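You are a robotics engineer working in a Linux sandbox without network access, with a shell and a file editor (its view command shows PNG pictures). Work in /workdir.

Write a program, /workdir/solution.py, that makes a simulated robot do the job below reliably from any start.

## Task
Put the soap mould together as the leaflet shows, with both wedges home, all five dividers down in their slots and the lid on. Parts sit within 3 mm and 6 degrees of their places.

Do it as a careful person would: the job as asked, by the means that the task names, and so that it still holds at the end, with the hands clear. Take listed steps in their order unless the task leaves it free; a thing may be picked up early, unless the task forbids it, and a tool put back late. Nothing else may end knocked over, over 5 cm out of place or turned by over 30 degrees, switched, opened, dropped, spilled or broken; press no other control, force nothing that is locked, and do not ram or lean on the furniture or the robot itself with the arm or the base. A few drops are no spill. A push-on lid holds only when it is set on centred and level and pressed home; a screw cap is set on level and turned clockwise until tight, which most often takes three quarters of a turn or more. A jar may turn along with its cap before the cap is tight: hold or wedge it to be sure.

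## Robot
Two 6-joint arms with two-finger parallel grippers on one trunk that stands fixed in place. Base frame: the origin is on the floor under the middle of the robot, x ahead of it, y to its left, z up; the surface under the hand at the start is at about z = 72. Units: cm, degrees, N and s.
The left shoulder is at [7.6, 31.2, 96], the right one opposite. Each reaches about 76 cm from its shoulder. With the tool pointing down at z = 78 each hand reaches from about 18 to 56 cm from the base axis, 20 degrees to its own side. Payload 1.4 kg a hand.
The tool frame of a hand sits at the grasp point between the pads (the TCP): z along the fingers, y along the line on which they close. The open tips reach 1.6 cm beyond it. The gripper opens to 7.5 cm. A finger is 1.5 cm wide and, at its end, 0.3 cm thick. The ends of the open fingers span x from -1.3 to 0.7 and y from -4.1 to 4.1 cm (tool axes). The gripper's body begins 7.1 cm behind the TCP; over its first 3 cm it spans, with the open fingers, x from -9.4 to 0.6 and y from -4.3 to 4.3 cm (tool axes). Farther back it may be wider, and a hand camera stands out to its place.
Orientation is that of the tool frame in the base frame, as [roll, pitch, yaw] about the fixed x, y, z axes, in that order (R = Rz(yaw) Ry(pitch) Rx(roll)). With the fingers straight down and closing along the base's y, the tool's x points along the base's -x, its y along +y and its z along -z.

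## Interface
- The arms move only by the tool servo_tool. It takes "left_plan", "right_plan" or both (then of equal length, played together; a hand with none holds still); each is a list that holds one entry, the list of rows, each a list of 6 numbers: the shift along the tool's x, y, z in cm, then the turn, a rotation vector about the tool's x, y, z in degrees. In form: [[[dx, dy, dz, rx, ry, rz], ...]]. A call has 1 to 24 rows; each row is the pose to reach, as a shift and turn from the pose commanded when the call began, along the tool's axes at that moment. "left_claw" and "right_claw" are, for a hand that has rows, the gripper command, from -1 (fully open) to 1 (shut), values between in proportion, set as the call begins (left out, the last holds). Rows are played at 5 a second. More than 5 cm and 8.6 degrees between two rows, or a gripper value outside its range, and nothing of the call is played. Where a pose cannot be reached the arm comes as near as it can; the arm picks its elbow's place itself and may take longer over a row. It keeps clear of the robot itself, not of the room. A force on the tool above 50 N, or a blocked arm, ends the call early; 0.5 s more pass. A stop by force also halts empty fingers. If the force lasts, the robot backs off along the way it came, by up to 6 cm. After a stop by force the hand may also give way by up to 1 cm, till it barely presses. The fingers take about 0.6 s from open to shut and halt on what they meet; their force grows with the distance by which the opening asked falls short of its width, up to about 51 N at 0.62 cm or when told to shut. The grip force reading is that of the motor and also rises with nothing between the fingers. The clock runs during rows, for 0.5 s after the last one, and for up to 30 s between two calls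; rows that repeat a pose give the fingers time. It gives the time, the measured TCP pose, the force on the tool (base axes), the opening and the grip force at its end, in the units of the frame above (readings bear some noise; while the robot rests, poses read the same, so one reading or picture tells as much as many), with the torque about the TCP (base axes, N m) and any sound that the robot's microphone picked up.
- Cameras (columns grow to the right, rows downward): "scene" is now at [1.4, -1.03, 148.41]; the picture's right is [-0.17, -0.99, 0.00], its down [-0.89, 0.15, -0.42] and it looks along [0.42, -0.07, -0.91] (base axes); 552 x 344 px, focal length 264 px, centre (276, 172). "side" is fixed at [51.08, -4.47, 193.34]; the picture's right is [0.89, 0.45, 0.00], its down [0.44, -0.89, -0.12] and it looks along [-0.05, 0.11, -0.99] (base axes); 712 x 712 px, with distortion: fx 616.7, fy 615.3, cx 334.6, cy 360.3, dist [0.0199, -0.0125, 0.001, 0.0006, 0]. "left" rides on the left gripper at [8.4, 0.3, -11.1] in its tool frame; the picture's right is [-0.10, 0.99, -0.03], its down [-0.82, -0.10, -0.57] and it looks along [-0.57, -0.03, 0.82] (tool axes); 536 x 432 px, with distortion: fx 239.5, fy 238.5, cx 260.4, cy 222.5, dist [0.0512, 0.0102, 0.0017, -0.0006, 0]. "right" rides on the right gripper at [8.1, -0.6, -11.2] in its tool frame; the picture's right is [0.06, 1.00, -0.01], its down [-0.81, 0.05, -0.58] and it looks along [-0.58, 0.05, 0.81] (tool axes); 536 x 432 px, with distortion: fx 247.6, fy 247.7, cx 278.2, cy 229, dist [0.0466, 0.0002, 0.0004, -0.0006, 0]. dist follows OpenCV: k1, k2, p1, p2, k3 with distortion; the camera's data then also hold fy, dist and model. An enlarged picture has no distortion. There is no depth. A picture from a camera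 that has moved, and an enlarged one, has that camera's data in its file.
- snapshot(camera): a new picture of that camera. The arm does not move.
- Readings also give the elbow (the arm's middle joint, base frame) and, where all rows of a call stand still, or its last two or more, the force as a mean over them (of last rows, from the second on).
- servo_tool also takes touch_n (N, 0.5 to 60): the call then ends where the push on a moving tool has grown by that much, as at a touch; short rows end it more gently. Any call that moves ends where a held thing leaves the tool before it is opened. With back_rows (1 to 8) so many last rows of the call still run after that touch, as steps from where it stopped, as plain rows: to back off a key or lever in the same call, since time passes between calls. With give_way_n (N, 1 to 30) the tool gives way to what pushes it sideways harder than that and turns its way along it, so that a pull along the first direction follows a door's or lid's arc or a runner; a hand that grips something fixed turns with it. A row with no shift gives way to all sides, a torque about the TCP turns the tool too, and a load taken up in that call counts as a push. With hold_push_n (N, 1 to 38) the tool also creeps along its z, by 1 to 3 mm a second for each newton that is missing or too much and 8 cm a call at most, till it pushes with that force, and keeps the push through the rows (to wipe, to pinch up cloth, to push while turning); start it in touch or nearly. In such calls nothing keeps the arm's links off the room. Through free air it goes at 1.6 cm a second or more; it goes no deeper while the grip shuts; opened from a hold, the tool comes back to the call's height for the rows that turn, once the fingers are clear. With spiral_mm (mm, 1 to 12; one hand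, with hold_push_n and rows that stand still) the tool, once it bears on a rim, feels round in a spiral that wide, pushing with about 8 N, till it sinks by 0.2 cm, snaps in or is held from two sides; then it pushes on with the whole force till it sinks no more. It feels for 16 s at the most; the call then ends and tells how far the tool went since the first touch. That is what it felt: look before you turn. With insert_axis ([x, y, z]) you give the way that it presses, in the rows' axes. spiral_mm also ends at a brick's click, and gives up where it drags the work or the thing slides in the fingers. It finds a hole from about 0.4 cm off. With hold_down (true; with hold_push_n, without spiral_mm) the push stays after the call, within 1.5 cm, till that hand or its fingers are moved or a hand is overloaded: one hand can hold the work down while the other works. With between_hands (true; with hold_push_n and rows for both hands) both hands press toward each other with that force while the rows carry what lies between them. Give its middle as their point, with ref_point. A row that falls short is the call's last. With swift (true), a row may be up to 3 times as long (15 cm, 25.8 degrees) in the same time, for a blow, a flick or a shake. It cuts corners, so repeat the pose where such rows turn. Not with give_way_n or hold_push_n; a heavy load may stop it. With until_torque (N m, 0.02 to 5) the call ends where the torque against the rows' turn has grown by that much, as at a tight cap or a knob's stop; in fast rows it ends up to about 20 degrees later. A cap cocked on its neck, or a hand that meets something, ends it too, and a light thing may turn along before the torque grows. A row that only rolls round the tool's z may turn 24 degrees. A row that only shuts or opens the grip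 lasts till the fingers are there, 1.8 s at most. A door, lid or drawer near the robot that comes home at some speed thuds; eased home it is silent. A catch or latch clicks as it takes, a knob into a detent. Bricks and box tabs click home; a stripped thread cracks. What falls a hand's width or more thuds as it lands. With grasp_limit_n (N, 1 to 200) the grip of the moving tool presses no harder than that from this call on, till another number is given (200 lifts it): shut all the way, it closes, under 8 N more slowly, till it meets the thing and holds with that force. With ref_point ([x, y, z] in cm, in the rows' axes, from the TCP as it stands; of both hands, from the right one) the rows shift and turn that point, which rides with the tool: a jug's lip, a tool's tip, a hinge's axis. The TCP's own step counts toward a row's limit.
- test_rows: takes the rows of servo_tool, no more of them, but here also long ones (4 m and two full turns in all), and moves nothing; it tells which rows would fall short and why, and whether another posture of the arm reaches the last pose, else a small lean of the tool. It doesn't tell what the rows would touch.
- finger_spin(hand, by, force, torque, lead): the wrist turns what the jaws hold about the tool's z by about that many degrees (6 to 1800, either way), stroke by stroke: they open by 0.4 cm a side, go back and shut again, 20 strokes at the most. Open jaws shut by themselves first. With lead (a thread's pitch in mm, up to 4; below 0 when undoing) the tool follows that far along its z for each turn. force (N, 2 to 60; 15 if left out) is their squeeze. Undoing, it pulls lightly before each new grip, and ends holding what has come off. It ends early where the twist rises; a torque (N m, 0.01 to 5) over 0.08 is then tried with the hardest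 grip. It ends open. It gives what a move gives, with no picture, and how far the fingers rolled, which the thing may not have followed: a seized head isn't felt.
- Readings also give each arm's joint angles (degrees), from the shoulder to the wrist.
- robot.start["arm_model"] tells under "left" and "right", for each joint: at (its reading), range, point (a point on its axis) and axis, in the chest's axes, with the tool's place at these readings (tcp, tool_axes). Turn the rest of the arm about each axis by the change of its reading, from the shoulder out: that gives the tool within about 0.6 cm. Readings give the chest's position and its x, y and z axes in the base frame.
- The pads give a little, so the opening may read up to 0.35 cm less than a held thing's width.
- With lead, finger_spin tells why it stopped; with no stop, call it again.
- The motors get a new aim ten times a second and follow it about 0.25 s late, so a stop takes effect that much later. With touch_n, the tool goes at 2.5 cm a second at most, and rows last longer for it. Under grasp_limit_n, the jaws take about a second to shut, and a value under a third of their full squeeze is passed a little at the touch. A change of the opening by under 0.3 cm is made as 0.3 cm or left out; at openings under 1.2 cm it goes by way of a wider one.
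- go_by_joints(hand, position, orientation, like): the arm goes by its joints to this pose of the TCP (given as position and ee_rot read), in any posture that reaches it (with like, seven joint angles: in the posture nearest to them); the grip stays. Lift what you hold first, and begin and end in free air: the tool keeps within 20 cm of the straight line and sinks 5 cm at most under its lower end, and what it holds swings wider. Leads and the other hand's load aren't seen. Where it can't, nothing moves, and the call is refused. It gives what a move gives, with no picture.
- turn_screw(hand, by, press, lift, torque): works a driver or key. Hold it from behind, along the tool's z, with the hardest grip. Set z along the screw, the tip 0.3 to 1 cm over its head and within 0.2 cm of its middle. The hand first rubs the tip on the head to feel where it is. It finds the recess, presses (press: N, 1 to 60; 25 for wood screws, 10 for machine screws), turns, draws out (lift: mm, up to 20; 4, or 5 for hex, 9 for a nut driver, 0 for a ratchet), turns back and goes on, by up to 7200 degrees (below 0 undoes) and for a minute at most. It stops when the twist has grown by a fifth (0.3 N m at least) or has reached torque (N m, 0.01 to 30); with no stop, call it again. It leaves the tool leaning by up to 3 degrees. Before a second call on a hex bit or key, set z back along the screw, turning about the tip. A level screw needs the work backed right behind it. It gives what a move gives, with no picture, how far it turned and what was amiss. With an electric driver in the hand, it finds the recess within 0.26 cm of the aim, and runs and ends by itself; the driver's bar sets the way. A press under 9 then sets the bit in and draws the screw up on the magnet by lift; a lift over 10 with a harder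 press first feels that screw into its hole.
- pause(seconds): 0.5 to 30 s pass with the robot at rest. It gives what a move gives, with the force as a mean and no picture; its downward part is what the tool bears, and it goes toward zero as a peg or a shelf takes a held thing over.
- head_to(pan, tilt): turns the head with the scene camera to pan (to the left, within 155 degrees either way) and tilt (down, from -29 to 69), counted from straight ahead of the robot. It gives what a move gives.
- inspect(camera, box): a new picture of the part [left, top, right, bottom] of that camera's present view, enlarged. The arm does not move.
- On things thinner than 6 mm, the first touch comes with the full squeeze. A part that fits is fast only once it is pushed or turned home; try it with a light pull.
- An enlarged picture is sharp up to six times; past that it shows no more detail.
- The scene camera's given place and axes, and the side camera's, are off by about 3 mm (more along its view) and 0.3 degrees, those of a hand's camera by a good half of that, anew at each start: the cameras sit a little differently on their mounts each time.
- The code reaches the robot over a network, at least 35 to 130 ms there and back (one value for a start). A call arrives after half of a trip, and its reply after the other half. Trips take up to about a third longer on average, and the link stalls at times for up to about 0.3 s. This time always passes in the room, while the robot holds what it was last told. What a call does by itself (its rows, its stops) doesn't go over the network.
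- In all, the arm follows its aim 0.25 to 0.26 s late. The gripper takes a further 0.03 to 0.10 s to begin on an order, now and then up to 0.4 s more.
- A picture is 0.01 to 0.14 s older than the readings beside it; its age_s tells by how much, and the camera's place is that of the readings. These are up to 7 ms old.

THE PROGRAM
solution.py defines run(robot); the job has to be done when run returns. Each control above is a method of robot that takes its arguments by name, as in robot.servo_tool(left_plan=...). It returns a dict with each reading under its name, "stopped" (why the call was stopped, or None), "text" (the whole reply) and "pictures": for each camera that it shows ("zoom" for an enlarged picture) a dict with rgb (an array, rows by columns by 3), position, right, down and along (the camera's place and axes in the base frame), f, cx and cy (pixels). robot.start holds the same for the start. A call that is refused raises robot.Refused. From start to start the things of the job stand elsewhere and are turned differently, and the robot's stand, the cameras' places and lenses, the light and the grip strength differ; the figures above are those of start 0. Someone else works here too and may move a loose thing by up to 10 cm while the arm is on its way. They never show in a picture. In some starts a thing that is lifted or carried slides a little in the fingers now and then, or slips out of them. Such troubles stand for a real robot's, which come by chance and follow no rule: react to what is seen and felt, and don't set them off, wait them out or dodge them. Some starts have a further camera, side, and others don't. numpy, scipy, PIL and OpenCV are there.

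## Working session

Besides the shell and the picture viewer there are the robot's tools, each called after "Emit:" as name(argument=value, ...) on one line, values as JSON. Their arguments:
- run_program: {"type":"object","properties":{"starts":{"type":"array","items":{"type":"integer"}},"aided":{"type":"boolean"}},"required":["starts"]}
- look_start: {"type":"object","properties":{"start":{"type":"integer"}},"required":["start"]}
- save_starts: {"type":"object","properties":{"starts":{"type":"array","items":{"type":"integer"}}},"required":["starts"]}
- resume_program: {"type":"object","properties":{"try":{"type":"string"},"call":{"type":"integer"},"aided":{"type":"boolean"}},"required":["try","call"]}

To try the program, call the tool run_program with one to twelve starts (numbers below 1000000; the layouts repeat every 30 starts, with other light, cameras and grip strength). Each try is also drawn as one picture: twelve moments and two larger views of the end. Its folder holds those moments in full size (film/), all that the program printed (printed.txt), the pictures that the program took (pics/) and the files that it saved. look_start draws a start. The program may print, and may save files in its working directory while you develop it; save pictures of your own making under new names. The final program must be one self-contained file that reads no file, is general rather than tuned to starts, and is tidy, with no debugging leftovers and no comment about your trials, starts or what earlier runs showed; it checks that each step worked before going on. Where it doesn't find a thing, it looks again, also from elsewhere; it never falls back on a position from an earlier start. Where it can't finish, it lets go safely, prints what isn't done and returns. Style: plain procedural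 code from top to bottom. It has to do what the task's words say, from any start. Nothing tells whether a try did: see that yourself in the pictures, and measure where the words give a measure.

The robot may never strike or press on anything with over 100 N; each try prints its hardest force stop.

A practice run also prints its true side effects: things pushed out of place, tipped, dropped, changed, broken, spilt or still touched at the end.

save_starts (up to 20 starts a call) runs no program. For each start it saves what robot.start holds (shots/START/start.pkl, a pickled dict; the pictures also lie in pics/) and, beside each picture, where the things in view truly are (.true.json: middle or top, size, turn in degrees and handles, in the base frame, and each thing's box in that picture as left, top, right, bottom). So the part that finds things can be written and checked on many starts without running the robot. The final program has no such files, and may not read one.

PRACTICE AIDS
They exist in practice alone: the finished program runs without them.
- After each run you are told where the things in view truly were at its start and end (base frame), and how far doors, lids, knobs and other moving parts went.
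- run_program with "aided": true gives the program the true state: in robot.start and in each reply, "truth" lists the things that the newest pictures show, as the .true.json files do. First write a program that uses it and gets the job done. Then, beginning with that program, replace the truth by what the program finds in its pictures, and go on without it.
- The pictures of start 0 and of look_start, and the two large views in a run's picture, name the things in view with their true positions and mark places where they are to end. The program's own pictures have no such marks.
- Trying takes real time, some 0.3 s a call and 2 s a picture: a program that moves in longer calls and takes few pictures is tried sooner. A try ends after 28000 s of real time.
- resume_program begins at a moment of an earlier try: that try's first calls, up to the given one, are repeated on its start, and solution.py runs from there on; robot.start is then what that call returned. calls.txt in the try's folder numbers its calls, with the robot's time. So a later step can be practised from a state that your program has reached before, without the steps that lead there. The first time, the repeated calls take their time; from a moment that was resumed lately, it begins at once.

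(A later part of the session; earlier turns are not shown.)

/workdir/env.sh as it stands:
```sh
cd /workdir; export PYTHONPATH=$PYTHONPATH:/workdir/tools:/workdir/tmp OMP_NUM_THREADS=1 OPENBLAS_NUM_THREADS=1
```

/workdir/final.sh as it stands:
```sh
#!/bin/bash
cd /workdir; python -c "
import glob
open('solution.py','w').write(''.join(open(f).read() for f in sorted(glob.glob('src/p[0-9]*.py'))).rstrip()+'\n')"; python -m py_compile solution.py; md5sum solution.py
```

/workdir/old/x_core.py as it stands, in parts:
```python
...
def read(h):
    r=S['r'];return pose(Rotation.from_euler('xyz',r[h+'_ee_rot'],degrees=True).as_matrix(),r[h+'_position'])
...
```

View /workdir/runs/034_start186/film.png

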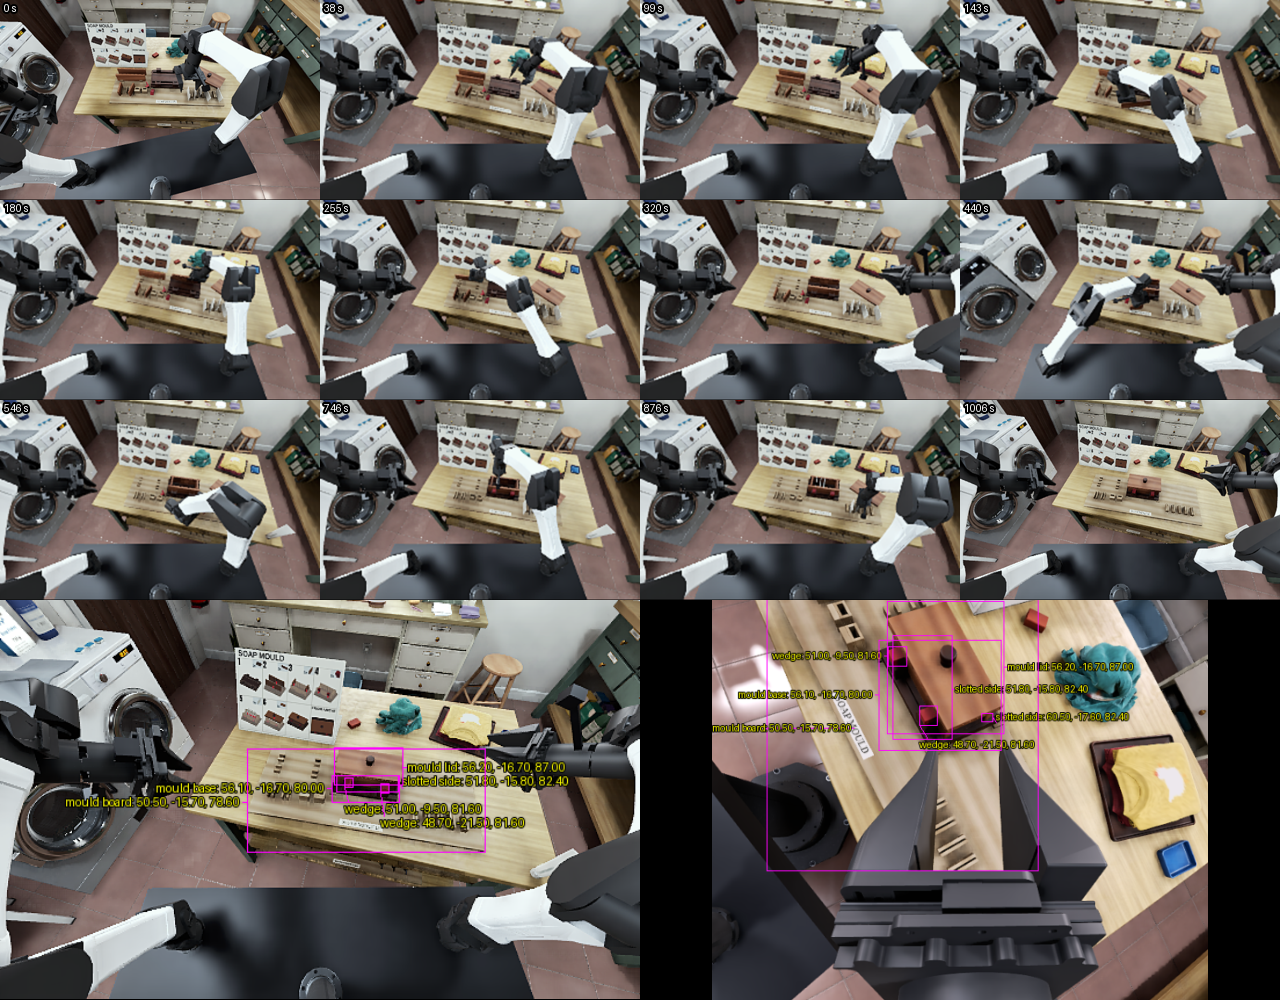

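```bash
. /workdir/env.sh; cd /workdir; cat src/p1_geometry.py src/p2_shapes.py src/p3_kinematics.py src/p4_calibration.py
```

```text
"""Put the soap mould together: sides, end boards, wedges, dividers, lid.

Lengths are in cm, angles in degrees, poses are 4 x 4 matrices. Unless said otherwise they
are in the mould frame: its origin is on the work board under the middle of the mould's
base, x runs along the mould to the robot's right, y away from the robot and z up.

The arms are soft and their readings are off, so every picture is first located on the
edges of the work board. That calibrates the arms, and it lets each part be measured
against its place before it is lowered and checked after it is let go.
"""
import itertools
from types import SimpleNamespace as Record

import cv2
import numpy as np
from numpy.linalg import inv, norm
from scipy import ndimage
from scipy.spatial import ConvexHull, KDTree
from scipy.spatial.transform import Rotation

X, Y, Z = np.eye(3)
job = Record()


# ---------------------------------------------------------------- poses

def pose(shift=(0, 0, 0), turn=(0, 0, 0)):
    """A pose, or a stack of poses, from shifts and rotation vectors."""
    shift, turn = np.array(np.broadcast_arrays(shift, turn), float)
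    result = np.zeros(shift.shape[:-1] + (4, 4))
    axes = Rotation.from_rotvec(turn.reshape(-1, 3), degrees=True).as_matrix()
    result[..., :3, :3] = axes.reshape(shift.shape + (3,))
    result[..., :3, 3] = shift
    result[..., 3, 3] = 1
    return result


def turned(axis, angle):
    return pose(turn=np.multiply.outer(angle, axis))


def twist(step, centre):
    """The motion that turns by step[3:6] about centre and shifts by step[:3]."""
    step = np.asarray(step, float)
    return pose(centre + step[..., :3], step[..., 3:6]) @ pose(-np.asarray(centre))


def difference(a, b):
    """The shift and the turn that lead from pose b to pose a."""
    axes = a[..., :3, :3] @ np.swapaxes(b[..., :3, :3], -1, -2)
    turn = Rotation.from_matrix(axes.reshape(-1, 3, 3)).as_rotvec(degrees=True)
    return np.concatenate([a[..., :3, 3] - b[..., :3, 3], turn.reshape(axes.shape[:-1])], -1)


def moved(frame, points):
    return points @ np.swapaxes(frame[..., :3, :3], -1, -2) + frame[..., None, :3, 3]


def unit(vectors):
    return vectors / np.maximum(norm(vectors, axis=-1, keepdims=True), 1e-9)


def grid(*ranges):
    return np.array(list(itertools.product(*ranges)), float)


# ---------------------------------------------------------------- shapes, as unions of convex pieces

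def span(half, middle=0.0):
    return middle - half, middle + half


def loft(*sections):
    """A convex piece through level rectangles, each given as (x range, y range, z)."""
    return np.vstack([grid(x, y, [z]) for x, y, z in sections])


def mirrored(pieces, axis):
    return pieces + [piece * (1 - 2 * axis) for piece in pieces]


def plate(x, y, half_height, x_tip, y_tip, chamfer):
    return loft((x_tip, y_tip, -half_height), (x, y, chamfer - half_height),
                (x, y, half_height - chamfer), (x_tip, y_tip, half_height))


SLAB_TOP, FLOOR_TOP, POST_TOP, SKIRT = 1.44, 2.586, 4.46, 0.55
END_RACKS = [(-32.88, -11.6, 0), (-27.55, -11.6, 0)]
DIVIDER_RACKS = [(17.386 + 4.063 * i, -13.05, 0) for i in range(5)]
WEDGE_HOLDERS = [(-20.79, -11.125, 0), (-15.48, -11.125, 0)]


def board_pieces():
    """The work board with the mould's base, the racks and the label."""
    low, high = (SLAB_TOP, FLOOR_TOP), (SLAB_TOP, POST_TOP)
    pieces = [grid(span(39.55), (-21.2, 9.605), (-1.15, 0)), grid(span(7.27), (-20.45, -18.28), (-0.2, 0.03)),
              grid(span(11.6), span(8.19), (0, SLAB_TOP)), grid(span(10.72), (-3.814, 3.842), low),
              grid(span(10.72), (5.276, 7.527), low), grid(span(4.374), (-6.358, -5.255), low)]
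    pieces += mirrored([grid((10.72, 11.6), (-6.358, 6.372), low), grid((8.208, 10.72), (-6.358, -5.255), low),
                        grid((4.575, 8.012), (5.276, 7.527), (FLOOR_TOP, POST_TOP)),
                        grid((4.374, 8.208), (-8.0, -6.253), high), grid((4.374, 5.05), (-6.253, -5.255), high),
                        grid((7.526, 8.208), (-6.253, -5.255), high)], X)
    pieces += mirrored(mirrored([grid((11.75, 12.46), (6.6, 9.074), (0, 0.616)),
                                 grid((10.0, 11.75), (8.35, 9.074), (0, 0.616))], X), Y)
    side_rack = mirrored([grid(span(1.143), (0.846, 1.589), (0, 1.455))], Y)
    end_rack = mirrored([grid((0.629, 1.249), span(2.88), (0, 2.0))], X)
    divider_rack = mirrored([grid((0.183, 0.804), span(2.874), (0, 2.066))], X)
    holder = mirrored([grid((1.263, 1.823), span(0.583), (0, 2.97))], X) + [
        grid(span(1.823), (-2.305, -0.583), (0, 2.97)), grid(span(1.823), (0.583, 1.154), (0, 2.97))]
    for rack, places in ((side_rack, grid(span(7.249, -26.595), (4.349, -1.452), [0])), (end_rack, END_RACKS),
                         (divider_rack, DIVIDER_RACKS), (holder, WEDGE_HOLDERS)):
        pieces += [piece + place for place in places for piece in rack]
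    return pieces


def side_pieces():
    """The slots face +y."""
    lands = [plate(x, (0.204, 0.672), 3.083, (x[0], min(x[1], 10.55)), (0.204, 0.57), 0.7)
             for x in ((0.207, 2.587), (3.0, 5.381), (5.795, 8.221), (9.473, 10.63))]
    return [plate(span(10.63), (-0.672, 0.204), 3.083, span(10.55), (-0.59, 0.204), 0.7)] + mirrored(lands, X)


def wedge_pieces():
    """The tongue points down and the head overhangs toward -y."""
    x, tongue = span(1.14), (0.344, 1.28)
    return [grid(x, span(1.28), (0.833, 2.26)),
            loft((x, tongue, 0.833), (x, tongue, -0.17), (span(1.02), (0.7, 1.156), -2.26))]


def lid_pieces():
    """A plate with a skirt that goes round the walls, and a knob."""
    angles = np.arange(16) * np.pi / 8
    knob = [np.array([(radius * np.cos(a), radius * np.sin(a), z) for a in angles for radius, z in rings])
            for rings in (((1.15, 1.365), (1.15, 3.15)), ((1.38, 3.15), (1.3, 3.9)))]
    skirt = mirrored([grid((10.85, 11.315), span(5.865), (0, SKIRT))], X) + mirrored([grid(span(10.85), (5.42, 5.865), (0, SKIRT))], Y)
    return [grid(span(11.315), span(5.865), (SKIRT, 1.365))] + skirt + knob


def finger_pieces():
    """In the tool frame, with the pad at y = 0."""
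    sections = [((-0.6, 0.6), (0, 0.3), 1.6), ((-2.9, 0.6), (0, 0.85), -0.9), ((-5.2, 0.6), (0, 1.9), -3.3),
                ((-9.4, 0.6), (0, 2.5), -5.0), ((-9.4, 0.6), (0, 2.5), -6.8)]
    return [loft(a, b) for a, b in zip(sections, sections[1:])]


def palm_pieces():
    """Slides, motor, camera bracket and camera, in the tool frame."""
    return [grid((-9.4, 0.7), span(4.7), (-8.5, -6)), grid((-8.5, -1.3), span(3.2), (-20, -8.5)),
            grid((-1.3, 7), span(1.5), (-13, -11.6)), grid((7, 10.4), span(2.2), (-13.6, -10.2))]


def inside(planes, points, margin=0.0):
    depth = np.tensordot(points, planes[..., :3], (-1, -1)) + planes[..., 3]
    return (depth.max(-1) < margin).any(-1)


def solid(pieces, step):
    """Bounding planes, points on the edges (rim) and points on the faces (skin) of a union."""
    rng = np.random.default_rng(0)
    planes, rim, skin = [], [], []
    for corners in pieces:
        hull = ConvexHull(corners)
        faces = np.unique(hull.equations.round(6) + 0.0, axis=0)
        planes.append(faces)
        on_face = np.abs(corners @ faces[:, :3].T + faces[:, 3]) < 1e-3
        for a, b in itertools.combinations(range(len(faces)), 2):
            ends = corners[on_face[:, a] & on_face[:, b]]
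            if len(ends) == 2:
                run = ends[1] - ends[0]
                count = max(1, round(norm(run) / step))
                rim += [(ends[0] + run * (i + 0.5) / count, run, faces[a, :3], faces[b, :3]) for i in range(count)]
        for triangle, face in zip(corners[hull.simplices], hull.equations):
            area = norm(np.cross(*(triangle[1:] - triangle[0]))) / 2
            count = int(area / (2 * step) ** 2 + rng.random())
            skin += [(point, face[:3]) for point in rng.dirichlet([1, 1, 1], count) @ triangle]
    planes = np.array([np.resize(faces, (max(map(len, planes)), 4)) for faces in planes])
    rim, skin = np.array(rim), np.array(skin)
    # An edge of a piece is an edge of the union if none or two of the three sectors beside it are filled.
    points, _, a, b = rim.transpose(1, 0, 2)
    cosine = (a * b).sum(1, keepdims=True)
    sectors = (a - unit(b - cosine * a), b - unit(a - cosine * b), a + b)
    rim = rng.permutation(rim[sum(inside(planes, points + 0.01 * s) for s in sectors) % 2 == 0])
    skin = rng.permutation(skin[~inside(planes, skin[:, 0] + 0.01 * skin[:, 1])])
    return Record(pieces=pieces, planes=planes, rim=rim[:, 0], runs=rim[:, 1], flanks=rim[:, 2:],
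                  skin=skin[:, 0], facing=skin[:, 1])


def stretch(shape, scale):
    shape.pieces = [piece * scale for piece in shape.pieces]
    shape.planes = shape.planes / np.append(scale, 1)
    shape.rim, shape.skin = shape.rim * scale, shape.skin * scale


def make_shapes():
    job.shapes = {
        "board": solid(board_pieces(), 0.5),
        "side": solid(side_pieces(), 0.35),
        "end board": solid([plate(span(4.29), span(0.576), 2.52, span(4.1), span(0.49), 0.33)], 0.3),
        "divider": solid([plate(span(4.3), span(0.14), 2.52, span(4.13), span(0.09), 0.4)], 0.3),
        "wedge": solid(wedge_pieces(), 0.2),
        "lid": solid(lid_pieces(), 0.6),
    }
    job.scale = np.ones(3)
    job.fingers = [solid([piece * [1, side, 1] for piece in finger_pieces()], 0.5) for side in (-1, 1)]
    job.palm = solid(palm_pieces(), 1.5)
    job.links = [solid([grid(span(4), span(4), (-3, length + 3))], 4) for length in (UPPER_ARM, FOREARM, WRIST)]


def hand_bodies(tool, opening):
    """A body is a shape with its pose."""
    fingers = [(shape, tool @ pose(side * opening / 2 * Y)) for shape, side in zip(job.fingers, (-1, 1))]
    return fingers + [(job.palm, tool)]


def body(part):
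    return job.shapes[part.kind], part.pose


def scenery(*left_out):
    """The board and all known parts but the given ones."""
    parts = [part for part in job.parts if not any(part is other for other in left_out)]
    return [(job.shapes["board"], np.eye(4))] + [body(part) for part in parts]


# ---------------------------------------------------------------- arm kinematics

UPPER_ARM, FOREARM, WRIST = 26.4, 25.23, 7.4
TOOL_FROM_WRIST = np.array([4.4, 0, 16.63])
# Azimuth, shoulder, bend of the elbow, and the wrist's pitch, yaw and roll.
JOINT_LOW = np.array([-70, -60, 12, -88, -88, -118])
JOINT_HIGH = np.array([70, 116, 150, 88, 88, 118])
# Plans keep within these limits; a move may stretch the elbow a little further.
STRETCHED = JOINT_LOW - (0, 0, 4, 0, 0, 0)


def link_frames(arm, joints):
    """Upper arm, forearm, wrist and tool in the robot's frame."""
    q = np.moveaxis(joints, -1, 0)
    upper = pose(arm.shoulder) @ turned(Z, q[0]) @ pose(2 * X) @ turned(Y, q[1])
    fore = upper @ pose(UPPER_ARM * Z) @ turned(Y, q[2])
    wrist = fore @ pose(FOREARM * Z) @ turned(Y, q[3] + 13.76)
    tool = wrist @ pose(WRIST * Z) @ turned(X, -q[4]) @ turned(Z, q[5]) @ pose(TOOL_FROM_WRIST)
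    return upper, fore, wrist, tool


def forward(arm, joints):
    return link_frames(arm, joints)[-1]


def inverse(arm, tool, least_bend=0):
    """Joint angles for tool poses in the robot's frame; out of reach the elbow has its least bend."""
    z = tool[..., :3, 2]
    wrist = tool[..., :3, 3] - tool[..., :3, :3] @ TOOL_FROM_WRIST - arm.shoulder
    ahead = unit(wrist * [1, 1, 0])
    across = np.cross(Z, ahead)
    yaw = (z * across).sum(-1)
    link = unit(z - yaw[..., None] * across)
    end = wrist - WRIST * link
    out, up = (end * ahead).sum(-1) - 2, end[..., 2]
    cosine = (out ** 2 + up ** 2 - UPPER_ARM ** 2 - FOREARM ** 2) / (2 * UPPER_ARM * FOREARM)
    bend = np.arccos(np.clip(cosine, -1, np.cos(np.radians(least_bend))))
    shoulder = np.arctan2(out, up) - np.arctan2(FOREARM * np.sin(bend), UPPER_ARM + FOREARM * np.cos(bend))
    pitch = np.arctan2(-link[..., 2], (link * ahead).sum(-1)) + np.radians(90 - 13.76) - shoulder - bend
    unrolled = np.cross(across, link)
    x = tool[..., :3, 0]
    roll = np.arctan2((np.cross(unrolled, x) * z).sum(-1), (unrolled * x).sum(-1))
    azimuth = np.arctan2(wrist[..., 1], wrist[..., 0])
    return np.degrees(np.stack([azimuth, shoulder, bend, pitch, np.arcsin(np.clip(yaw, -1, 1)), roll], -1))


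# ---------------------------------------------------------------- calibration
# job.model holds: the mould frame's place and yaw in the robot's frame, an error of the shapes'
# scale, the scene camera's error, and for each arm its joint offsets, joint gains and camera error.

ARM_SPREAD = [3.0] * 6 + [0.018] * 6 + [0.08] * 3 + [0.17] * 3
MODEL_SPREAD = np.array([1e3] * 4 + [0.03] + [0.3, 0.3, 0.6, 0.3, 0.3, 0.3] + 2 * ARM_SPREAD)
USUAL_JOINTS = np.array([0, 40, 65, 40, 0, 0])


def mould_frame(model):
    return pose(model[..., :3], model[..., 3:4] * Z)


def move_mould_frame(motion):
    frame = mould_frame(job.model) @ motion
    job.model[:4] = *frame[:3, 3], np.degrees(np.arctan2(frame[1, 0], frame[0, 0]))


def joint_errors(arm, joints, model):
    terms = model[..., arm.terms]
    return terms[..., :6] + terms[..., 6:12] * (joints - USUAL_JOINTS)


def tool_at(arm, joints, model=None):
    """Where the tool truly is when the joints read like this."""
    model = job.model if model is None else model
    return inv(mould_frame(model)) @ forward(arm, joints + joint_errors(arm, joints, model))


def joints_for(arm, tool):
    """What the joints read when the tool truly is here."""
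    true = inverse(arm, mould_frame(job.model) @ tool, 1 + (STRETCHED + joint_errors(arm, STRETCHED, job.model))[2])
    return true - joint_errors(arm, true, job.model)


def camera_at(camera, reading, model):
    if camera == "scene":
        return inv(mould_frame(model)) @ reading @ pose(model[..., 5:8], model[..., 8:11])
    arm = job.arms[camera]
    error = model[..., arm.terms][..., 12:]
    return tool_at(arm, reading, model) @ arm.mount @ pose(error[..., :3], error[..., 3:])


def calibrate():
    """Fit job.model to all camera poses that were measured on the board."""
    for _ in range(3):
        models = job.model + np.vstack([0 * job.model, 1e-4 * np.eye(len(job.model))])[:, None]
        errors = []
        for fix in job.fixes:
            measured = pose(fix.pose[:3, 3] * models[..., 4:5]) @ fix.pose
            ahead = pose(fix.depth * Z)
            error = difference(camera_at(fix.camera, fix.reading, models) @ ahead, measured @ ahead)[:, 0]
            error /= [0.06 + 0.003 * fix.depth] * 3 + [0.25] * 3
            errors.append(error / (1 + (error[0] ** 2).sum() / 25) ** 0.25)
        errors = np.hstack(errors + [models[:, 0] / MODEL_SPREAD])
        job.model = job.model - np.linalg.lstsq((errors[1:] - errors[0]).T / 1e-4, errors[0], rcond=None)[0]


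def rescale(views, taller):
    """Give the shapes the scale that calibration found, and stretch them upward."""
    factor = 1 + job.model[4]
    job.model[4] = 0
    scale = factor * np.array([1, 1, 1 + taller])
    job.scale = job.scale * scale
    for shape in job.shapes.values():
        stretch(shape, scale)
    for item in job.fixes + job.parts + views:
        item.pose = pose(item.pose[:3, 3] * (factor - 1)) @ item.pose


def tool_now(arm):
    """arm.trim is what the hand's last picture showed beyond the calibration."""
    return arm.trim @ tool_at(arm, arm.joints)


def within_reach(arm, tools):
    """As near to these poses as the tool can come."""
    return arm.trim @ tool_at(arm, np.clip(joints_for(arm, inv(arm.trim) @ tools), STRETCHED, JOINT_HIGH))
```

```bash
. /workdir/env.sh; cd /workdir; cat src/p5_vision.py src/p6_parts.py
```

```text
# ---------------------------------------------------------------- pictures and edges

def given_pose(picture):
    axes = np.column_stack([picture["right"], picture["down"], picture["along"]])
    return pose(picture["position"], Rotation.from_matrix(axes).as_rotvec(degrees=True))


def project(view, points):
    local = (points - view.pose[:3, 3]) @ view.pose[:3, :3]
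    return local[..., :2] / np.maximum(local[..., 2:], 1e-3) * view.f + view.centre


def in_frame(view, pixels, border=4):
    return ((pixels > border) & (pixels < view.size - 1 - border)).all(-1)


def lookup(image, pixels):
    """Interpolated values at an (n, m, 2) array of pixels."""
    chunks = np.array_split(pixels.astype(np.float32), 1 + len(pixels) // 30000)
    return np.concatenate([cv2.remap(image, c, None, cv2.INTER_LINEAR, borderMode=cv2.BORDER_REPLICATE) for c in chunks])


def camera_now(camera):
    if camera == "scene":
        return job.head_trim @ camera_at(camera, job.head, job.model)
    arm = job.arms[camera]
    return arm.trim @ camera_at(camera, arm.joints, job.model)


def photograph(camera, target=None, radius=None):
    """An undistorted view that is filled by a ball around target; None if that is out of sight."""
    lens = job.robot.start["pictures"][camera]
    size = np.array(lens["rgb"].shape[1::-1])
    view = Record(camera=camera, target=target, pose=camera_now(camera), size=size,
                  f=lens["f"], centre=np.array([lens["cx"], lens["cy"]]))
    middle = half = size / 2
    if target is not None:
        middle = project(view, target)
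        if not in_frame(view, middle):
            return None
        depth = (target - view.pose[:3, 3]) @ view.pose[:3, 2]
        half = size / 2 * np.clip(2 * view.f * radius / depth / size[1], 1 / 6, 1)
        middle = np.clip(middle, half, size - half)
    picture = job.robot.inspect(camera=camera, box=[*map(float, middle - half), *map(float, middle + half)])["pictures"]["zoom"]
    view.f, view.centre = picture["f"], np.array([picture["cx"], picture["cy"]]) - 0.5
    view.size = np.array(picture["rgb"].shape[1::-1])
    view.image = np.log(cv2.GaussianBlur(picture["rgb"].astype(np.float32), (0, 0), 0.8) + 20)
    if camera == "scene":
        view.reading = job.head = given_pose(picture)
    else:
        arm = job.arms[camera]
        view.reading = arm.joints = inverse(arm, given_pose(picture) @ inv(arm.given_mount))
    view.pose = camera_now(camera)
    view.robot = [(shape, inv(view.pose) @ frame) for shape, frame in robot_bodies()]
    view.tints = {}
    return view


def robot_bodies():
    bodies = []
    for arm in job.arms.values():
        bodies += hand_bodies(tool_now(arm), arm.opening)
        bodies += [(shape, inv(mould_frame(job.model)) @ frame) for shape, frame in zip(job.links, link_frames(arm, arm.joints))]
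    return bodies


def in_sight(view, points, bodies):
    """Indices of the points that are in the picture and hidden neither by the bodies nor by the robot."""
    kept = np.flatnonzero(in_frame(view, project(view, points)))
    screens = [(shape, view.pose @ frame, 0.1, 1.5) for shape, frame in view.robot] + [(*b, -0.004, 0) for b in bodies]
    for shape, frame, margin, around_lens in screens:
        back = inv(frame)
        local, eye = moved(back, points[kept]), (back @ view.pose)[:3, 3]
        centres = np.array([piece.mean(0) for piece in shape.pieces])
        radii = np.array([norm(piece - piece.mean(0), axis=1).max() for piece in shape.pieces]) + 0.2
        along = unit(local - eye) @ (centres - eye).T
        at_eye = shape.planes @ np.append(eye, 1) - margin
        ray, piece = np.nonzero((((centres - eye) ** 2).sum(1) - along ** 2 < radii ** 2) & (at_eye.max(1) > around_lens))
        planes = shape.planes[piece]
        start = np.einsum("nfk,nk->nf", planes[..., :3], local[ray]) + planes[..., 3] - margin
        slope = at_eye[piece] - start
        cut = -start / np.where(np.abs(slope) < 1e-9, 1e-9, slope)
        enter, leave = np.where(slope < 0, cut, 0).max(1, initial=0), np.where(slope >= 0, cut, 1).min(1, initial=1)
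        kept = np.delete(kept, ray[enter < leave])
    return kept


def outline(view, bodies, others, most=900):
    """Points on the edges of the bodies that should show in the view, with the edges' directions."""
    points, runs = [], []
    for shape, frame in bodies:
        ray = unit((inv(frame) @ view.pose)[:3, 3] - shape.rim)
        sharp = (shape.flanks[:, 0] * shape.flanks[:, 1]).sum(1) < 0.85
        contour = (shape.flanks * ray[:, None]).sum(2).prod(1) < 0
        shown = (sharp | contour) & (np.abs((unit(shape.runs) * ray).sum(1)) < 0.97)
        points.append(moved(frame, shape.rim[shown]))
        runs.append(unit(shape.runs[shown]) @ frame[:3, :3].T)
    points, runs = np.vstack(points), np.vstack(runs)
    kept = job.rng.permutation(in_sight(view, points, bodies + others))
    # Points that crowd together in the picture count once.
    kept = kept[job.rng.permutation(np.unique(project(view, points[kept]) // 4 @ (1, 1000), return_index=True)[1])[:most]]
    return points[kept], runs[kept]


def cross_sections(view, points, runs, centre, spread, fuzz):
    """Edge strength along a line across each edge point, and how a step of the pose shifts the point on it."""
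    pixels = project(view, points)
    along = unit(project(view, points + 0.01 * runs) - pixels)
    across = along[:, ::-1] * [-1, 1]
    nudges = [X, Y, Z] + [np.cross(np.radians(axis), points - centre) for axis in (X, Y, Z)] + [points * Z]
    slope = np.stack([((project(view, points + 1e-3 * n) - pixels) * across).sum(1) * 1e3 for n in nudges], 1) * spread
    reach = int(np.clip(3 * np.percentile(norm(slope, axis=1), 70), 6, 48))
    line = pixels[:, None] + np.arange(-reach - 1, reach + 2)[:, None] * across[:, None]
    logs = sum(lookup(view.image, line + k * along[:, None]) for k in (-2.25, -0.75, 0.75, 2.25)) / 4
    depth = (points - view.pose[:3, 3]) @ view.pose[:3, 2]
    return Record(slope=slope, reach=reach, noise=np.hypot(fuzz, 0.015 * view.f / depth),
                  contrast=norm(logs[:, 2:] - logs[:, :-2], axis=2),
                  step=norm(np.exp(logs[:, 2:]) - np.exp(logs[:, :-2]), axis=2))


def coarse_step(sections):
    """A cross-entropy search for the step, in units of the spread, that puts most points on edges."""
    mean, root = np.zeros(7), 1.3 * np.eye(7)
    for fineness in (9, 12, 16, 22, 30, 45):
        trials = mean + job.rng.normal(size=(1200, 7)) @ root.T
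        score, count = 0, 0
        for s in sections:
            strength, width = np.minimum(s.contrast[:400] / 0.25, 1), max(s.reach / fineness, 0.6)
            ridges = ndimage.gaussian_filter1d(strength, width) - 0.8 * ndimage.gaussian_filter1d(strength, 3 * width)
            ridges[:, [0, -1]] = 0
            index = np.clip(trials @ s.slope[:400].T + s.reach + 0.5, 0, 2 * s.reach).astype(int)
            score = score + ridges[np.arange(len(ridges)), index].sum(1)
            count += len(ridges)
        best = trials[np.argsort(0.001 * (trials ** 2).sum(1) - score / count)[:40]]
        mean, root = best.mean(0), np.linalg.cholesky(1.2 * np.cov(best.T))
    return best[:8].mean(0)


def fine_step(sections, offset):
    """Least squares on the nearest edges. Gives the step and, for each view, which points found an edge."""
    step = np.zeros(7)
    for window in (3.5, 3, 2.5, 2, 2):
        matrix, vector, found = np.eye(7), -offset - step, []
        for s in sections:
            before, at, after = s.step[:, :-2], s.step[:, 1:-1], s.step[:, 2:]
            peak = (at >= before) & (at > after)
            place = np.arange(1 - s.reach, s.reach) + peak * (before - after) / np.minimum(2 * (before - 2 * at + after), -1e-6)
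            miss = (place - (s.slope @ step)[:, None]) / s.noise[:, None]
            trust = peak * np.clip((s.contrast[:, 1:-1] - 0.03) / 0.17, 0, 1) * np.exp(-0.5 * (miss / window) ** 2)
            miss, trust = miss[np.arange(len(miss)), trust.argmax(1)], trust.max(1)
            slope = s.slope / s.noise[:, None]
            matrix += 0.3 * (slope.T * trust) @ slope
            vector += 0.3 * (slope.T * trust) @ miss
            found.append((trust > 0.1) & (np.abs(miss) < 1.7))
        step += np.linalg.solve(matrix, vector)
    return step, found, np.sqrt(np.diag(inv(matrix)))


def align(views, bodies, others, centre, shift, turn, taller=1e-6, fuzz=0.5):
    """The motion that lays the bodies' edges on the edges in the views.

    shift, turn and taller tell how far off the bodies may be, fuzz by how many pixels an edge is unsure.
    share is the part of the edge points that then lie on an edge, doubt what remains open about shift and turn.
    """
    spread = np.concatenate([shift * np.ones(3), turn * np.ones(3), [taller]])
    total = np.zeros(7)
    seen = []
    for width in (1, 0.3, 0, 0):
        motion = twist(total * spread, centre)
        if width:
            placed = [(shape, motion @ frame) for shape, frame in bodies]
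            seen = [(view, *outline(view, placed, others), motion) for view in views]
        sections = [cross_sections(view, moved(motion @ inv(then), points) * (1 + total[6] * spread[6] * Z), runs,
                                   centre, spread * (width or 1e-3), fuzz)
                    for view, points, runs, then in seen if len(points) > 5]
        if not sections:
            return Record(motion=np.eye(4), share=0.0, count=0, taller=0.0, doubt=spread[:6])
        if width:
            total += width * coarse_step(sections)
        else:
            for s in sections:
                s.slope *= 1e3
            step, found, doubt = fine_step(sections, total)
            total += step
    return Record(motion=twist(total * spread, centre), share=np.concatenate(found).mean(), count=sum(map(len, found)),
                  taller=total[6] * spread[6], doubt=(doubt * spread)[:6])


def locate(view, target, shift, turn, left_out=None, jump_cost=0):
    """Correct the view's pose on the scenery; tells whether that worked."""
    loose = [body(left_out)] if left_out else []
    expected, best = view.pose, None
    for attempt in range(12 if shift > 1 else 3):
        view.pose = twist(min(attempt, 1) * np.repeat([shift, turn], 3) * job.rng.normal(size=6), target) @ expected
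        fit = align([view], scenery(left_out), loose, target, shift, turn)
        fit.pose = inv(fit.motion) @ view.pose
        jump = norm(moved(fit.pose @ inv(expected), target) - target)
        fit.trust = fit.share - 12 / (1 + fit.count) - jump_cost * jump
        if best is None or fit.trust > best.trust:
            best = fit
        if best.trust > 0.62:
            break
    view.share, view.count, view.doubt = best.share, best.count, best.doubt
    view.pose = best.pose if best.trust > 0.4 else expected
    return best.trust > 0.4


def follow_board(motion):
    """The board can slide on the table; motion is how the resting head seems to have moved."""
    step = difference(motion, np.eye(4)) * [1, 1, 0, 0, 0, 1]
    if norm(step[:2]) > 0.25 or abs(step[5]) > 0.5:
        for fix in job.fixes:
            fix.pose = twist(step, 0 * Z) @ fix.pose
        move_mould_frame(inv(twist(step, 0 * Z)))
        for arm in job.arms.values():
            arm.trim = np.eye(4)


def learn_from(view, target):
    """Calibrate with a located view, and keep what calibration doesn't explain as the camera's trim."""
    depth = norm(target - view.pose[:3, 3])
    repeats = [fix for fix in job.fixes if fix.camera == view.camera and np.abs(fix.reading - view.reading).max() < 3]
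    if repeats and view.camera == "scene" and view.share > 0.6:
        follow_board(view.pose @ inv(repeats[0].pose))
    if not repeats and view.doubt[3:].max() < 0.2:
        job.fixes.append(Record(camera=view.camera, reading=view.reading, pose=view.pose, depth=depth))
        calibrate()
    trim = view.pose @ inv(camera_at(view.camera, view.reading, job.model))
    if view.camera == "scene":
        job.head_trim = trim
    else:
        job.arms[view.camera].trim = trim


# ---------------------------------------------------------------- finding parts

COUNTS = {"side": 2, "lid": 1, "end board": 2, "wedge": 2, "divider": 5}
# The middle and the radius of the area of the board that is searched first.
STORES = {"side": (-26.6, 1.4, 5), "lid": (27, 6, 13), "end board": (-29, -12, 8), "wedge": (-10, -11, 20), "divider": (25, -13, 15)}
# Log odds of pale wood, dark, brown wood, white and red, from log R/G, log G/B and log G against the board's.
COLOUR_SLOPES = np.array([(0, 0, 0), (50, -68, -3), (83, -4, 9), (0, -49, 0.5), (115, -35, 10)])
COLOUR_LEVELS = np.array([0, -7.5, -5, -4, -11])
BROWN, WHITE, RED = 2, 3, 4
LEAST_QUALITY = {"side": 0.48, "lid": 0.55, "end board": 0.52, "divider": 0.55, "wedge": 0.58}
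# The thin white top of a divider looks wider than it is.
FUZZ = {"divider": 0.85}
COLOURS = {"side": BROWN, "lid": BROWN, "end board": BROWN, "divider": WHITE, "wedge": RED}


def usual_colour(view, name, points, otherwise):
    """The median colour at the points, from this view or from the camera's last one that showed them."""
    points = points[in_sight(view, points, scenery())]
    if len(points) > 30:
        job.colours[view.camera, name] = np.median(lookup(view.image, project(view, points)[:, None]), axis=(0, 1))
    return job.colours.get((view.camera, name), otherwise)


def tint(view, kind):
    """For each pixel, how likely it has the colour of this kind of part. Red is what is clearly redder than the wooden parts."""
    if COLOURS[kind] not in view.tints:
        skin = job.shapes["board"].skin
        skin = skin[(np.abs(skin[:, 2]) < 0.01) & ((skin[:, 0] < 14) | (skin[:, 1] < -10))]
        board = usual_colour(view, "board", skin, np.median(view.image[::8, ::8], axis=(0, 1)))
        slopes = COLOUR_SLOPES @ [(1, -1, 0), (0, 1, -1), (0, 1, 0)]
        levels = COLOUR_LEVELS - slopes @ board
        wooden = [moved(part.pose, job.shapes[part.kind].skin[:100]) for part in job.parts if COLOURS[part.kind] == BROWN]
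        wood = usual_colour(view, "wood", np.reshape(wooden, (-1, 3)), board)
        levels[RED] -= np.clip((slopes[RED] - slopes[BROWN]) @ (wood - board), -3, 7)
        odds = np.tensordot(np.float32(slopes), view.image, (1, 2)) + np.float32(levels)[:, None, None]
        odds = np.exp(odds - odds.max(0))
        view.tints = {COLOURS[kind]: odds[COLOURS[kind]] / odds.sum(0)}
    return view.tints[COLOURS[kind]]


def rests(kind):
    """The poses in which a part can lie on a level top, with its origin above the top's."""
    corners = np.vstack(job.shapes[kind].pieces)
    turns = {"lid": [(0, 0, 0)],
             "side": [(0, 0, 0), (90, 0, 0), (-90, 0, 0)],
             "wedge": [(0, 0, 0), (0, 90, 0), (0, -90, 0), (-90, 0, 0), (57, 0, 0), (180, 0, 0)]}
    frames = pose(turn=turns.get(kind, [(0, 0, 0), (90, 0, 0)]))
    frames[:, 2, 3] = -moved(frames, corners)[..., 2].min(1)
    return frames


def nearness(view, bodies):
    """For each pixel, one over the depth at which it meets the bodies."""
    result = np.zeros(view.size[::-1], np.float32)
    for shape, frame in bodies:
        for corners, planes in zip(shape.pieces, shape.planes @ inv(frame) @ view.pose):
            corners, planes = moved(frame, corners), np.unique(planes, axis=0)
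            pixels = np.clip(project(view, corners), 0, view.size).astype(int)
            (left, top), (right, bottom) = pixels.min(0), pixels.max(0)
            if planes[:, 3].max() > 1.5 and left < right and top < bottom:
                a, b, c = np.float32(-planes[:, :3] / planes[:, 3:]).T[..., None, None]
                y, x = np.ogrid[top:bottom, left:right]
                near = a * np.float32((x - view.centre[0]) / view.f) + (b * np.float32((y - view.centre[1]) / view.f) + c)
                front, back = near[planes[:, 3] > 0].min(0), near[planes[:, 3] < 0].max(0)
                result[top:bottom, left:right] = np.maximum(result[top:bottom, left:right], front * (front > back))
    return result


def clues(view, kind, *left_out):
    """What known things don't explain: the part's colour, and the distance to edges of each of twelve directions."""
    known = scenery(*left_out)
    hand = cv2.dilate(nearness(view, [(shape, view.pose @ frame) for shape, frame in view.robot]), np.ones((9, 9)))
    shapes = [id(job.shapes[other]) for other in COLOURS if COLOURS[other] == COLOURS[kind]]
    alike = nearness(view, [(shape, frame) for shape, frame in known if id(shape) in shapes])
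    near = np.maximum(nearness(view, known), hand)
    dx, dy = cv2.Sobel(view.image, -1, 1, 0), cv2.Sobel(view.image, -1, 0, 1)
    edges = cv2.Canny((500 * dx).astype(np.int16), (500 * dy).astype(np.int16), 90, 180, L2gradient=True)
    points, runs = outline(view, known, [], None)
    dashes = project(view, np.stack([points - 0.3 * runs, points + 0.3 * runs], 1))
    cv2.polylines(edges, np.rint(dashes).astype(np.int32), False, 0, 2)
    angle = np.degrees(np.arctan2(-2 * (dx * dy).sum(2), (dy * dy - dx * dx).sum(2))) / 2
    distance = []
    for middle in np.arange(7.5, 180, 15):
        far = np.ones_like(edges)
        far[edges > 0] = np.abs((angle[edges > 0] - middle + 90) % 180 - 90) > 16
        distance.append(cv2.distanceTransform(far, cv2.DIST_L2, 3).clip(0, 250).astype(np.uint8))
    return Record(view=view, colour=np.minimum(tint(view, kind), np.where(alike > 0.99 * near, np.float32(0.3), 1)), near=near,
                  distance=np.array(distance), scale=view.f / norm(view.target - view.pose[:3, 3]))


def rough_match(clue, shape, frames, blur):
    """For each pose, sums and counts of: colour on the faces, a fall of colour across the contour, edges on edges."""
    view, n = clue.view, 72
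    lens = np.array([(view.f, 0, view.centre[0], 0), (0, view.f, view.centre[1], 0), (0, 0, 1, 0)]) @ inv(view.pose)
    matrix = (lens @ frames).astype(np.float32).transpose(1, 0, 2)
    x, y, depth = matrix[..., :3] @ np.float32(np.vstack([shape.rim[:n], shape.skin[:24]])).T + matrix[..., 3:]
    x, y = x / np.maximum(depth, 1), y / np.maximum(depth, 1)
    near, colour, fall_x, fall_y = cv2.remap(clue.maps, x, y, cv2.INTER_NEAREST, borderValue=9).transpose(2, 0, 1)
    clear = (near * (depth - 0.4) < 1) & (depth > 1)
    x, y, flanks = x[:, :n], y[:, :n], shape.flanks[:n].transpose(1, 0, 2)
    dx, dy, dz = matrix[..., :3] @ np.float32(np.cross(*flanks)).T
    angle = np.arctan2(dy - y * dz, dx - x * dz)
    eye = np.einsum("nij,ni->nj", frames[:, :3, :3], view.pose[:3, 3] - frames[:, :3, 3])
    a, b = (np.float32(eye @ flank.T > (flank * shape.rim[:n]).sum(1)) for flank in flanks)
    contour = (a - b) * clear[:, :n]
    edge = np.abs(contour) + a * b * clear[:, :n] * (flanks.prod(0).sum(1) < 0.85)
    distance = clue.distance[(angle * (12 / np.pi) + 12).astype(int) % 12,
                             y.clip(0, view.size[1] - 1).astype(int), x.clip(0, view.size[0] - 1).astype(int)]
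    terms = (colour[:, n:] * clear[:, n:], contour * (fall_y[:, :n] * np.cos(angle) - fall_x[:, :n] * np.sin(angle)),
             edge * np.maximum(1 - distance / np.float32(1.5 + 1.5 * blur * clue.scale), 0), clear[:, n:], np.abs(contour), edge)
    return np.array([term.sum(1) for term in terms])


def likely_poses(kind, evidence, centre, radius, upright):
    """Random poses, mostly of rest, that lie where all views show the part's colour."""
    count, rng, lying, shape = 80000, job.rng, rests(kind), job.shapes[kind]
    reach = radius + norm(shape.rim, axis=1).max()
    low, high = np.maximum((-52, -32, -1), centre - reach), np.minimum((52, 26, 11), centre + reach)
    spots = low + 0.5 * np.moveaxis(np.indices(np.maximum(2 * (high - low), 1).astype(int)), 0, -1)
    votes, seen = 0, 0
    for clue in evidence:
        flat = spots.reshape(len(spots), -1, 3)
        maps = np.dstack([clue.near, cv2.dilate(clue.colour, np.ones((5, 5)))])
        near, colour = cv2.remap(maps, np.float32(project(clue.view, flat)), None, cv2.INTER_NEAREST, borderValue=9).transpose(2, 0, 1)
        clear = np.abs(near * ((flat - clue.view.pose[:3, 3]) @ clue.view.pose[:3, 2] - 0.4)) < 1
        votes, seen = votes + colour * clear, seen + clear
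    volume = ((votes + 0.1) / (seen + 0.5)).reshape(spots.shape[:3]) * (height_map([])[cells(spots)] < 0)
    weight = (volume ** 3 * (norm((spots - centre)[..., :2], axis=-1) < radius)).ravel() + 1e-9
    middles = spots.reshape(-1, 3)[rng.choice(len(weight), count, p=weight / weight.sum())] + rng.normal(0, 0.3, (count, 3))
    frames = turned(Z, rng.uniform(0, 360, count)) @ lying[rng.integers(0, 1 if upright else len(lying), count)]
    frames[:, :2, 3] = middles[:, :2]
    if not upright:
        frames[1::3, 2, 3] = middles[1::3, 2]
        frames[::3] = pose(middles[::3], Rotation.random(len(middles[::3]), rng).as_rotvec(degrees=True))
    probes = (frames[:, :3] @ np.append(0.95 * point, 1) for point in shape.skin[:20])
    inner = sum(ndimage.map_coordinates(volume, 2 * (probe - low).T, order=0) for probe in probes)
    return frames[np.argsort(-inner - rng.uniform(0, 0.4 * inner.max(), count))[:8000]]


def in_plane(steps, normal):
    """What remains of the steps for a thing that can only slide and turn in a plane."""
    along = np.outer(normal, normal)
    return np.concatenate([steps[..., :3] - steps[..., :3] @ along, steps[..., 3:] @ along], -1)


def rough_search(shape, evidence, frames, confined, normal=Z):
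    """A few distinct poses that fit the views, bred from the given ones; they may be confined to their plane."""
    radius = norm(shape.rim, axis=1).mean()
    for blur, keep, rounds in ((0.5, 120, 5), (0.25, 40, 6), (0.1, 10, 7)):
        showing = [in_frame(clue.view, project(clue.view, frames[:, :3, 3])).mean() for clue in evidence]
        active = [clue for clue, share in zip(evidence, showing) if share >= 0.1 * max(showing)]
        for clue in active:
            soft = cv2.GaussianBlur(clue.colour, (0, 0), blur * clue.scale) * np.float32(-2.5 * blur * clue.scale)
            clue.maps = np.dstack([clue.near, clue.colour, *np.gradient(soft)[::-1]])
        trials = frames[:, None]
        for done in range(rounds + 1):
            sums = sum(rough_match(clue, shape, trials.reshape(-1, 4, 4), blur) for clue in active)
            score = ([0.5, 1, 1] @ (sums[:3] / (sums[3:] + 15))).reshape(trials.shape[:2])
            frames = trials[np.arange(len(trials)), score.argmax(1)][np.argsort(-score.max(1))]
            if not done:
                frames = distinct(frames, shape, keep, 2 * blur)
            steps = job.rng.normal(size=(len(frames), 8 + 400 // keep, 6)) * np.repeat([blur, np.degrees(blur / radius)], 3)
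            flat = np.s_[:, ::1 if confined else 2]
            steps[flat] = in_plane(steps[flat], normal)
            steps[:, 0] = 0
            trials = twist(steps, frames[:, None, :3, 3]) @ frames[:, None]
    return distinct(frames, shape, 3, 0.5)


def distinct(frames, shape, count, apart):
    """The first so many poses that differ from each other."""
    marks = moved(frames[:20 * count], shape.rim[:8])
    kept, free = [], np.ones(len(marks), bool)
    while free.any() and len(kept) < count:
        kept.append(free.argmax())
        free &= norm(marks - marks[kept[-1]], axis=-1).max(1) > apart
    return frames[kept]


def overlap(part, others, depth=0.12):
    """The share of the part that lies inside other bodies."""
    shape = job.shapes[part.kind]
    points = moved(part.pose, shape.skin[:150] - depth * shape.facing[:150])
    return np.any([inside(other.planes, moved(inv(frame), points)) for other, frame in others], 0).mean()


def refit(part, views, shift, turn, start=None):
    """The part as the views show it, starting from its pose or from start, with a quality from about 0 to 1."""
    others = scenery(part)
    part = Record(kind=part.kind, pose=part.pose if start is None else start)
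    views = [view for view in views if in_frame(view, project(view, moved(part.pose, job.shapes[part.kind].rim[:20]))).any()]
    fit = align(views, [body(part)], others, part.pose[:3, 3], shift, turn, fuzz=FUZZ.get(part.kind, 0.5))
    fit.kind, fit.pose = part.kind, fit.motion @ part.pose
    skin = moved(fit.pose, job.shapes[part.kind].skin[:120])
    colours = [np.zeros(1)]
    for view in views:
        shown = in_sight(view, skin, others + [body(fit)])
        colours.append(lookup(tint(view, part.kind), project(view, skin)[:, None])[shown, 0])
    fit.colour = np.concatenate(colours).mean()
    fit.quality = fit.share * min(1, 0.3 + fit.colour * 1.4) - overlap(fit, others) - (skin[:, 2] < -1.4).mean()
    return fit


def is_borne(part):
    """Whether the part rests on something, and not where the leaflet and other things stand."""
    rim = moved(part.pose, job.shapes[part.kind].rim)
    below = height_map(scenery())[cells(rim)]
    near = below < TALL_THINGS
    return near.mean() > 0.7 and (on_base(part) or (rim[:, 2] - below)[near].min() < 1.5)


def on_base(part):
    return (np.abs(moved(part.pose, job.shapes[part.kind].rim)[:, :2]) < (12, 9)).all(1).any()


def hunt(kind, views, centre, radius, guesses=()):
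    """Look for one more part of this kind within radius of centre; adds it to job.parts."""
    around = centre + grid(span(radius / 2), span(radius / 2), [0])
    evidence = [clues(view, kind) for view in views if in_frame(view, project(view, around)).any()]
    if not evidence:
        return None
    fits = [refit(Record(kind=kind, pose=frame), views, 0.1, 1) for frame in guesses]
    for upright in (True, False):
        frames = likely_poses(kind, evidence, centre, radius, upright)
        frames = rough_search(job.shapes[kind], evidence, frames, upright and kind != "lid")
        fits += [refit(Record(kind=kind, pose=frame), views, 0.15, 2) for frame in frames]
        best = max(fits, key=lambda fit: fit.quality)
        for angle in {"side": [180], "wedge": [90, 180, 270]}.get(kind, []):
            fits.append(refit(Record(kind=kind, pose=best.pose @ turned(Z, angle)), views, 0.15, 2))
        best = max(fits, key=lambda fit: fit.quality)
        if best.quality > LEAST_QUALITY[kind] + 0.17:
            break
    if best.quality < LEAST_QUALITY[kind] + 0.04 + 8 / (1 + best.count) or not is_borne(best):
        return None
    job.parts.append(Record(kind=kind, pose=best.pose, quality=best.quality, place=None, misses=0, touched=False))
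    return job.parts[-1]
```

```bash
. /workdir/env.sh; cd /workdir; ./final.sh; awk 'length>130 {print FILENAME":"FNR": "length": "$0}' src/p*.py; awk 'length>120' solution.py | wc -l; python - <<'E'
import ast,re,collections
s=open('/workdir/solution.py').read();t=ast.parse(s)
loads=collections.Counter(n.id for n in ast.walk(t) if isinstance(n,ast.Name) and isinstance(n.ctx,ast.Load))
top=[]
for n in t.body:
    if isinstance(n,ast.FunctionDef): top.append(n.name)
    elif isinstance(n,ast.Assign):
        top+=[x.id for tt in n.targets for x in ast.walk(tt) if isinstance(x,ast.Name)]
print('unused top',[n for n in top if not loads[n]], 'dups',[n for n,c in collections.Counter(top).items() if c>1])
import builtins
for f in t.body:
    if isinstance(f,ast.FunctionDef):
        st={n.id for n in ast.walk(f) if isinstance(n,ast.Name) and isinstance(n.ctx,ast.Store)}|{a.arg for a in ast.walk(f) if isinstance(a,ast.arg)}|{h.name for h in ast.walk(f) if isinstance(h,ast.ExceptHandler) and h.name}
        ld={n.id for n in ast.walk(f) if isinstance(n,ast.Name) and isinstance(n.ctx,ast.Load)}
        if st-ld-{'_'}: print(f.name,'unused',st-ld-{'_'})
        un=ld-st-set(top)-set(dir(builtins))-{'np','cv2','itertools','Record','inv','norm','ndimage','ConvexHull','KDTree','Rotation'}
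        if un: print(f.name,'undefined',un)
        sh=st&set(top)
        if sh: print(f.name,'shadows',sh)
# default args never passed
calls=collections.defaultdict(list)
for n in ast.walk(t):
    if isinstance(n,ast.Call) and isinstance(n.func,ast.Name): calls[n.func.id].append(n)
for f in t.body:
    if isinstance(f,ast.FunctionDef):
        a=f.args.args;nd=len(f.args.defaults)
        for i,x in enumerate(a):
            if i>=len(a)-nd and not any(len(c.args)>i or any(k.arg==x.arg for k in c.keywords) for c in calls[f.name]): print('default never passed',f.name,x.arg)
        for x in f.args.kwonlyargs:
            if not any(any(k.arg==x.arg for k in c.keywords) for c in calls[f.name]): print('kwonly never passed',f.name,x.arg)
        if f.args.kwarg: print('kwarg',f.name,{k.arg for c in calls[f.name] for k in c.keywords})
attrs_st={n.attr for n in ast.walk(t) if isinstance(n,ast.Attribute) and isinstance(n.ctx,ast.Store)}|{k.arg for c in calls['Record'] for k in c.keywords}
attrs_ld={n.attr for n in ast.walk(t) if isinstance(n,ast.Attribute) and isinstance(n.ctx,ast.Load)}
print('attrs unused',attrs_st-attrs_ld)
E
```

```text
1ecaf6b71c05921cb67049405bc2063c  solution.py
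src/p2_shapes.py:69: 135:     skirt = mirrored([grid((10.85, 11.315), span(5.865), (0, SKIRT))], X) + mirrored([grid(span(10.85), (5.42, 5.865), (0, SKIRT))], Y)
src/p6_parts.py:5: 133: STORES = {"side": (-26.6, 1.4, 5), "lid": (27, 6, 13), "end board": (-29, -12, 8), "wedge": (-10, -11, 20), "divider": (25, -13, 15)}
src/p6_parts.py:124: 135:         near, colour = cv2.remap(maps, np.float32(project(clue.view, flat)), None, cv2.INTER_NEAREST, borderValue=9).transpose(2, 0, 1)
src/p8_survey.py:11: 143:                                 given_mount=mount, mount=mount, trim=np.eye(4), sag=np.zeros(6), held=None, droop=0, in_step=True, setbacks=[])
src/p8_survey.py:42: 137:     cost = effort(arm, tools) + np.abs(joints[:, 5]) / 100 + norm(eyes, axis=1) / 20 + np.maximum([hides / 3, 2 * low, inward], 0).sum(0)
src/p9a_planning.py:74: 135:                                   "end board": (4.29, 1.152, 2.52, (-1.5, 0, 1.5)), "divider": (4.3, 0.28, 2.52, (-1.5, 0, 1.5))}[kind]
src/p9a_planning.py:170: 132:         gap = np.minimum(gap, clearance(room, np.einsum("nij,nj->ni", tools[:, :3, :3], local) + tools[:, :3, 3]) - 0.04 * distance)
src/p9a_planning.py:194: 131:         options.append([costs + (angle != 0) + abs(angle) / 5 + 0.8 * max(abs(angle) - free, 0), gaps, np.full(gaps.shape, angle)])
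src/p9a_planning.py:236: 140:         by = np.concatenate([np.argsort(cost + rng.uniform(0, 12, len(cost)))[:24] for cost in (picking[hand], onward[hand], grasps.costs)])
src/p9a_planning.py:239: 138:         cost = np.maximum(effort(arm, tools), effort(arm, tools @ pose(-7 * Z))) + 8 * np.maximum(outward + 0.4, 0) + tools[..., 2, 3] / 8
src/p9a_planning.py:298: 137:     return Record(part=part, arm=arms[hand], grasp=grasps.tools[by], width=grasps.widths[by], slack=0.5 + min(gaps[hand, by] * 1.2, 0.9),
src/p9a_planning.py:299: 143:                   lift=lift_out(kind, part.pose, room), pick_lean=pick_leans[hand, by], put_lean=leans[to, hand, by] if to < len(leans) else 0,
src/p9b_handling.py:103: 131:             if not is_held(part) and is_seated(part, place, np.array([0.06, 0.05, 1]) * min((place is before) + place.presses, 3)):
src/p9b_handling.py:151: 140: TOLERANCES = {"side": (0.1, 0.2, 0.25, 1.5, 0.7, 0.5), "end board": (0.13, 0.08, 0.25, 1, 1, 0.7), "divider": (0.13, 0.06, 0.25, 1, 1, 0.6),
src/p9b_handling.py:281: 134:     high, rim, *inner = [pose(shift * goal.pose[:3, 1] + height * Z) @ tipped(goal.pose, move.put_lean) for shift, height in goal.way]
src/p9c_job.py:45: 132:     tools = pose(spots) @ turned(Z, job.rng.normal(0, 60, count)) @ pose(-np.append(part.pose[:2, 3], lowest(part))) @ tool_now(arm)
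65
unused top [] dups []
board_pieces shadows {'holder'}
solid shadows {'run'}
cross_sections shadows {'line'}
height_map shadows {'rise'}
viewpoint shadows {'clearance'}
draw_board_nearer shadows {'holder'}
default never passed in_frame border
default never passed overlap depth
kwarg play {None, 'grasp_limit_n'}
kwonly never passed glide opening
kwarg glide {'speed'}
attrs unused set()
```

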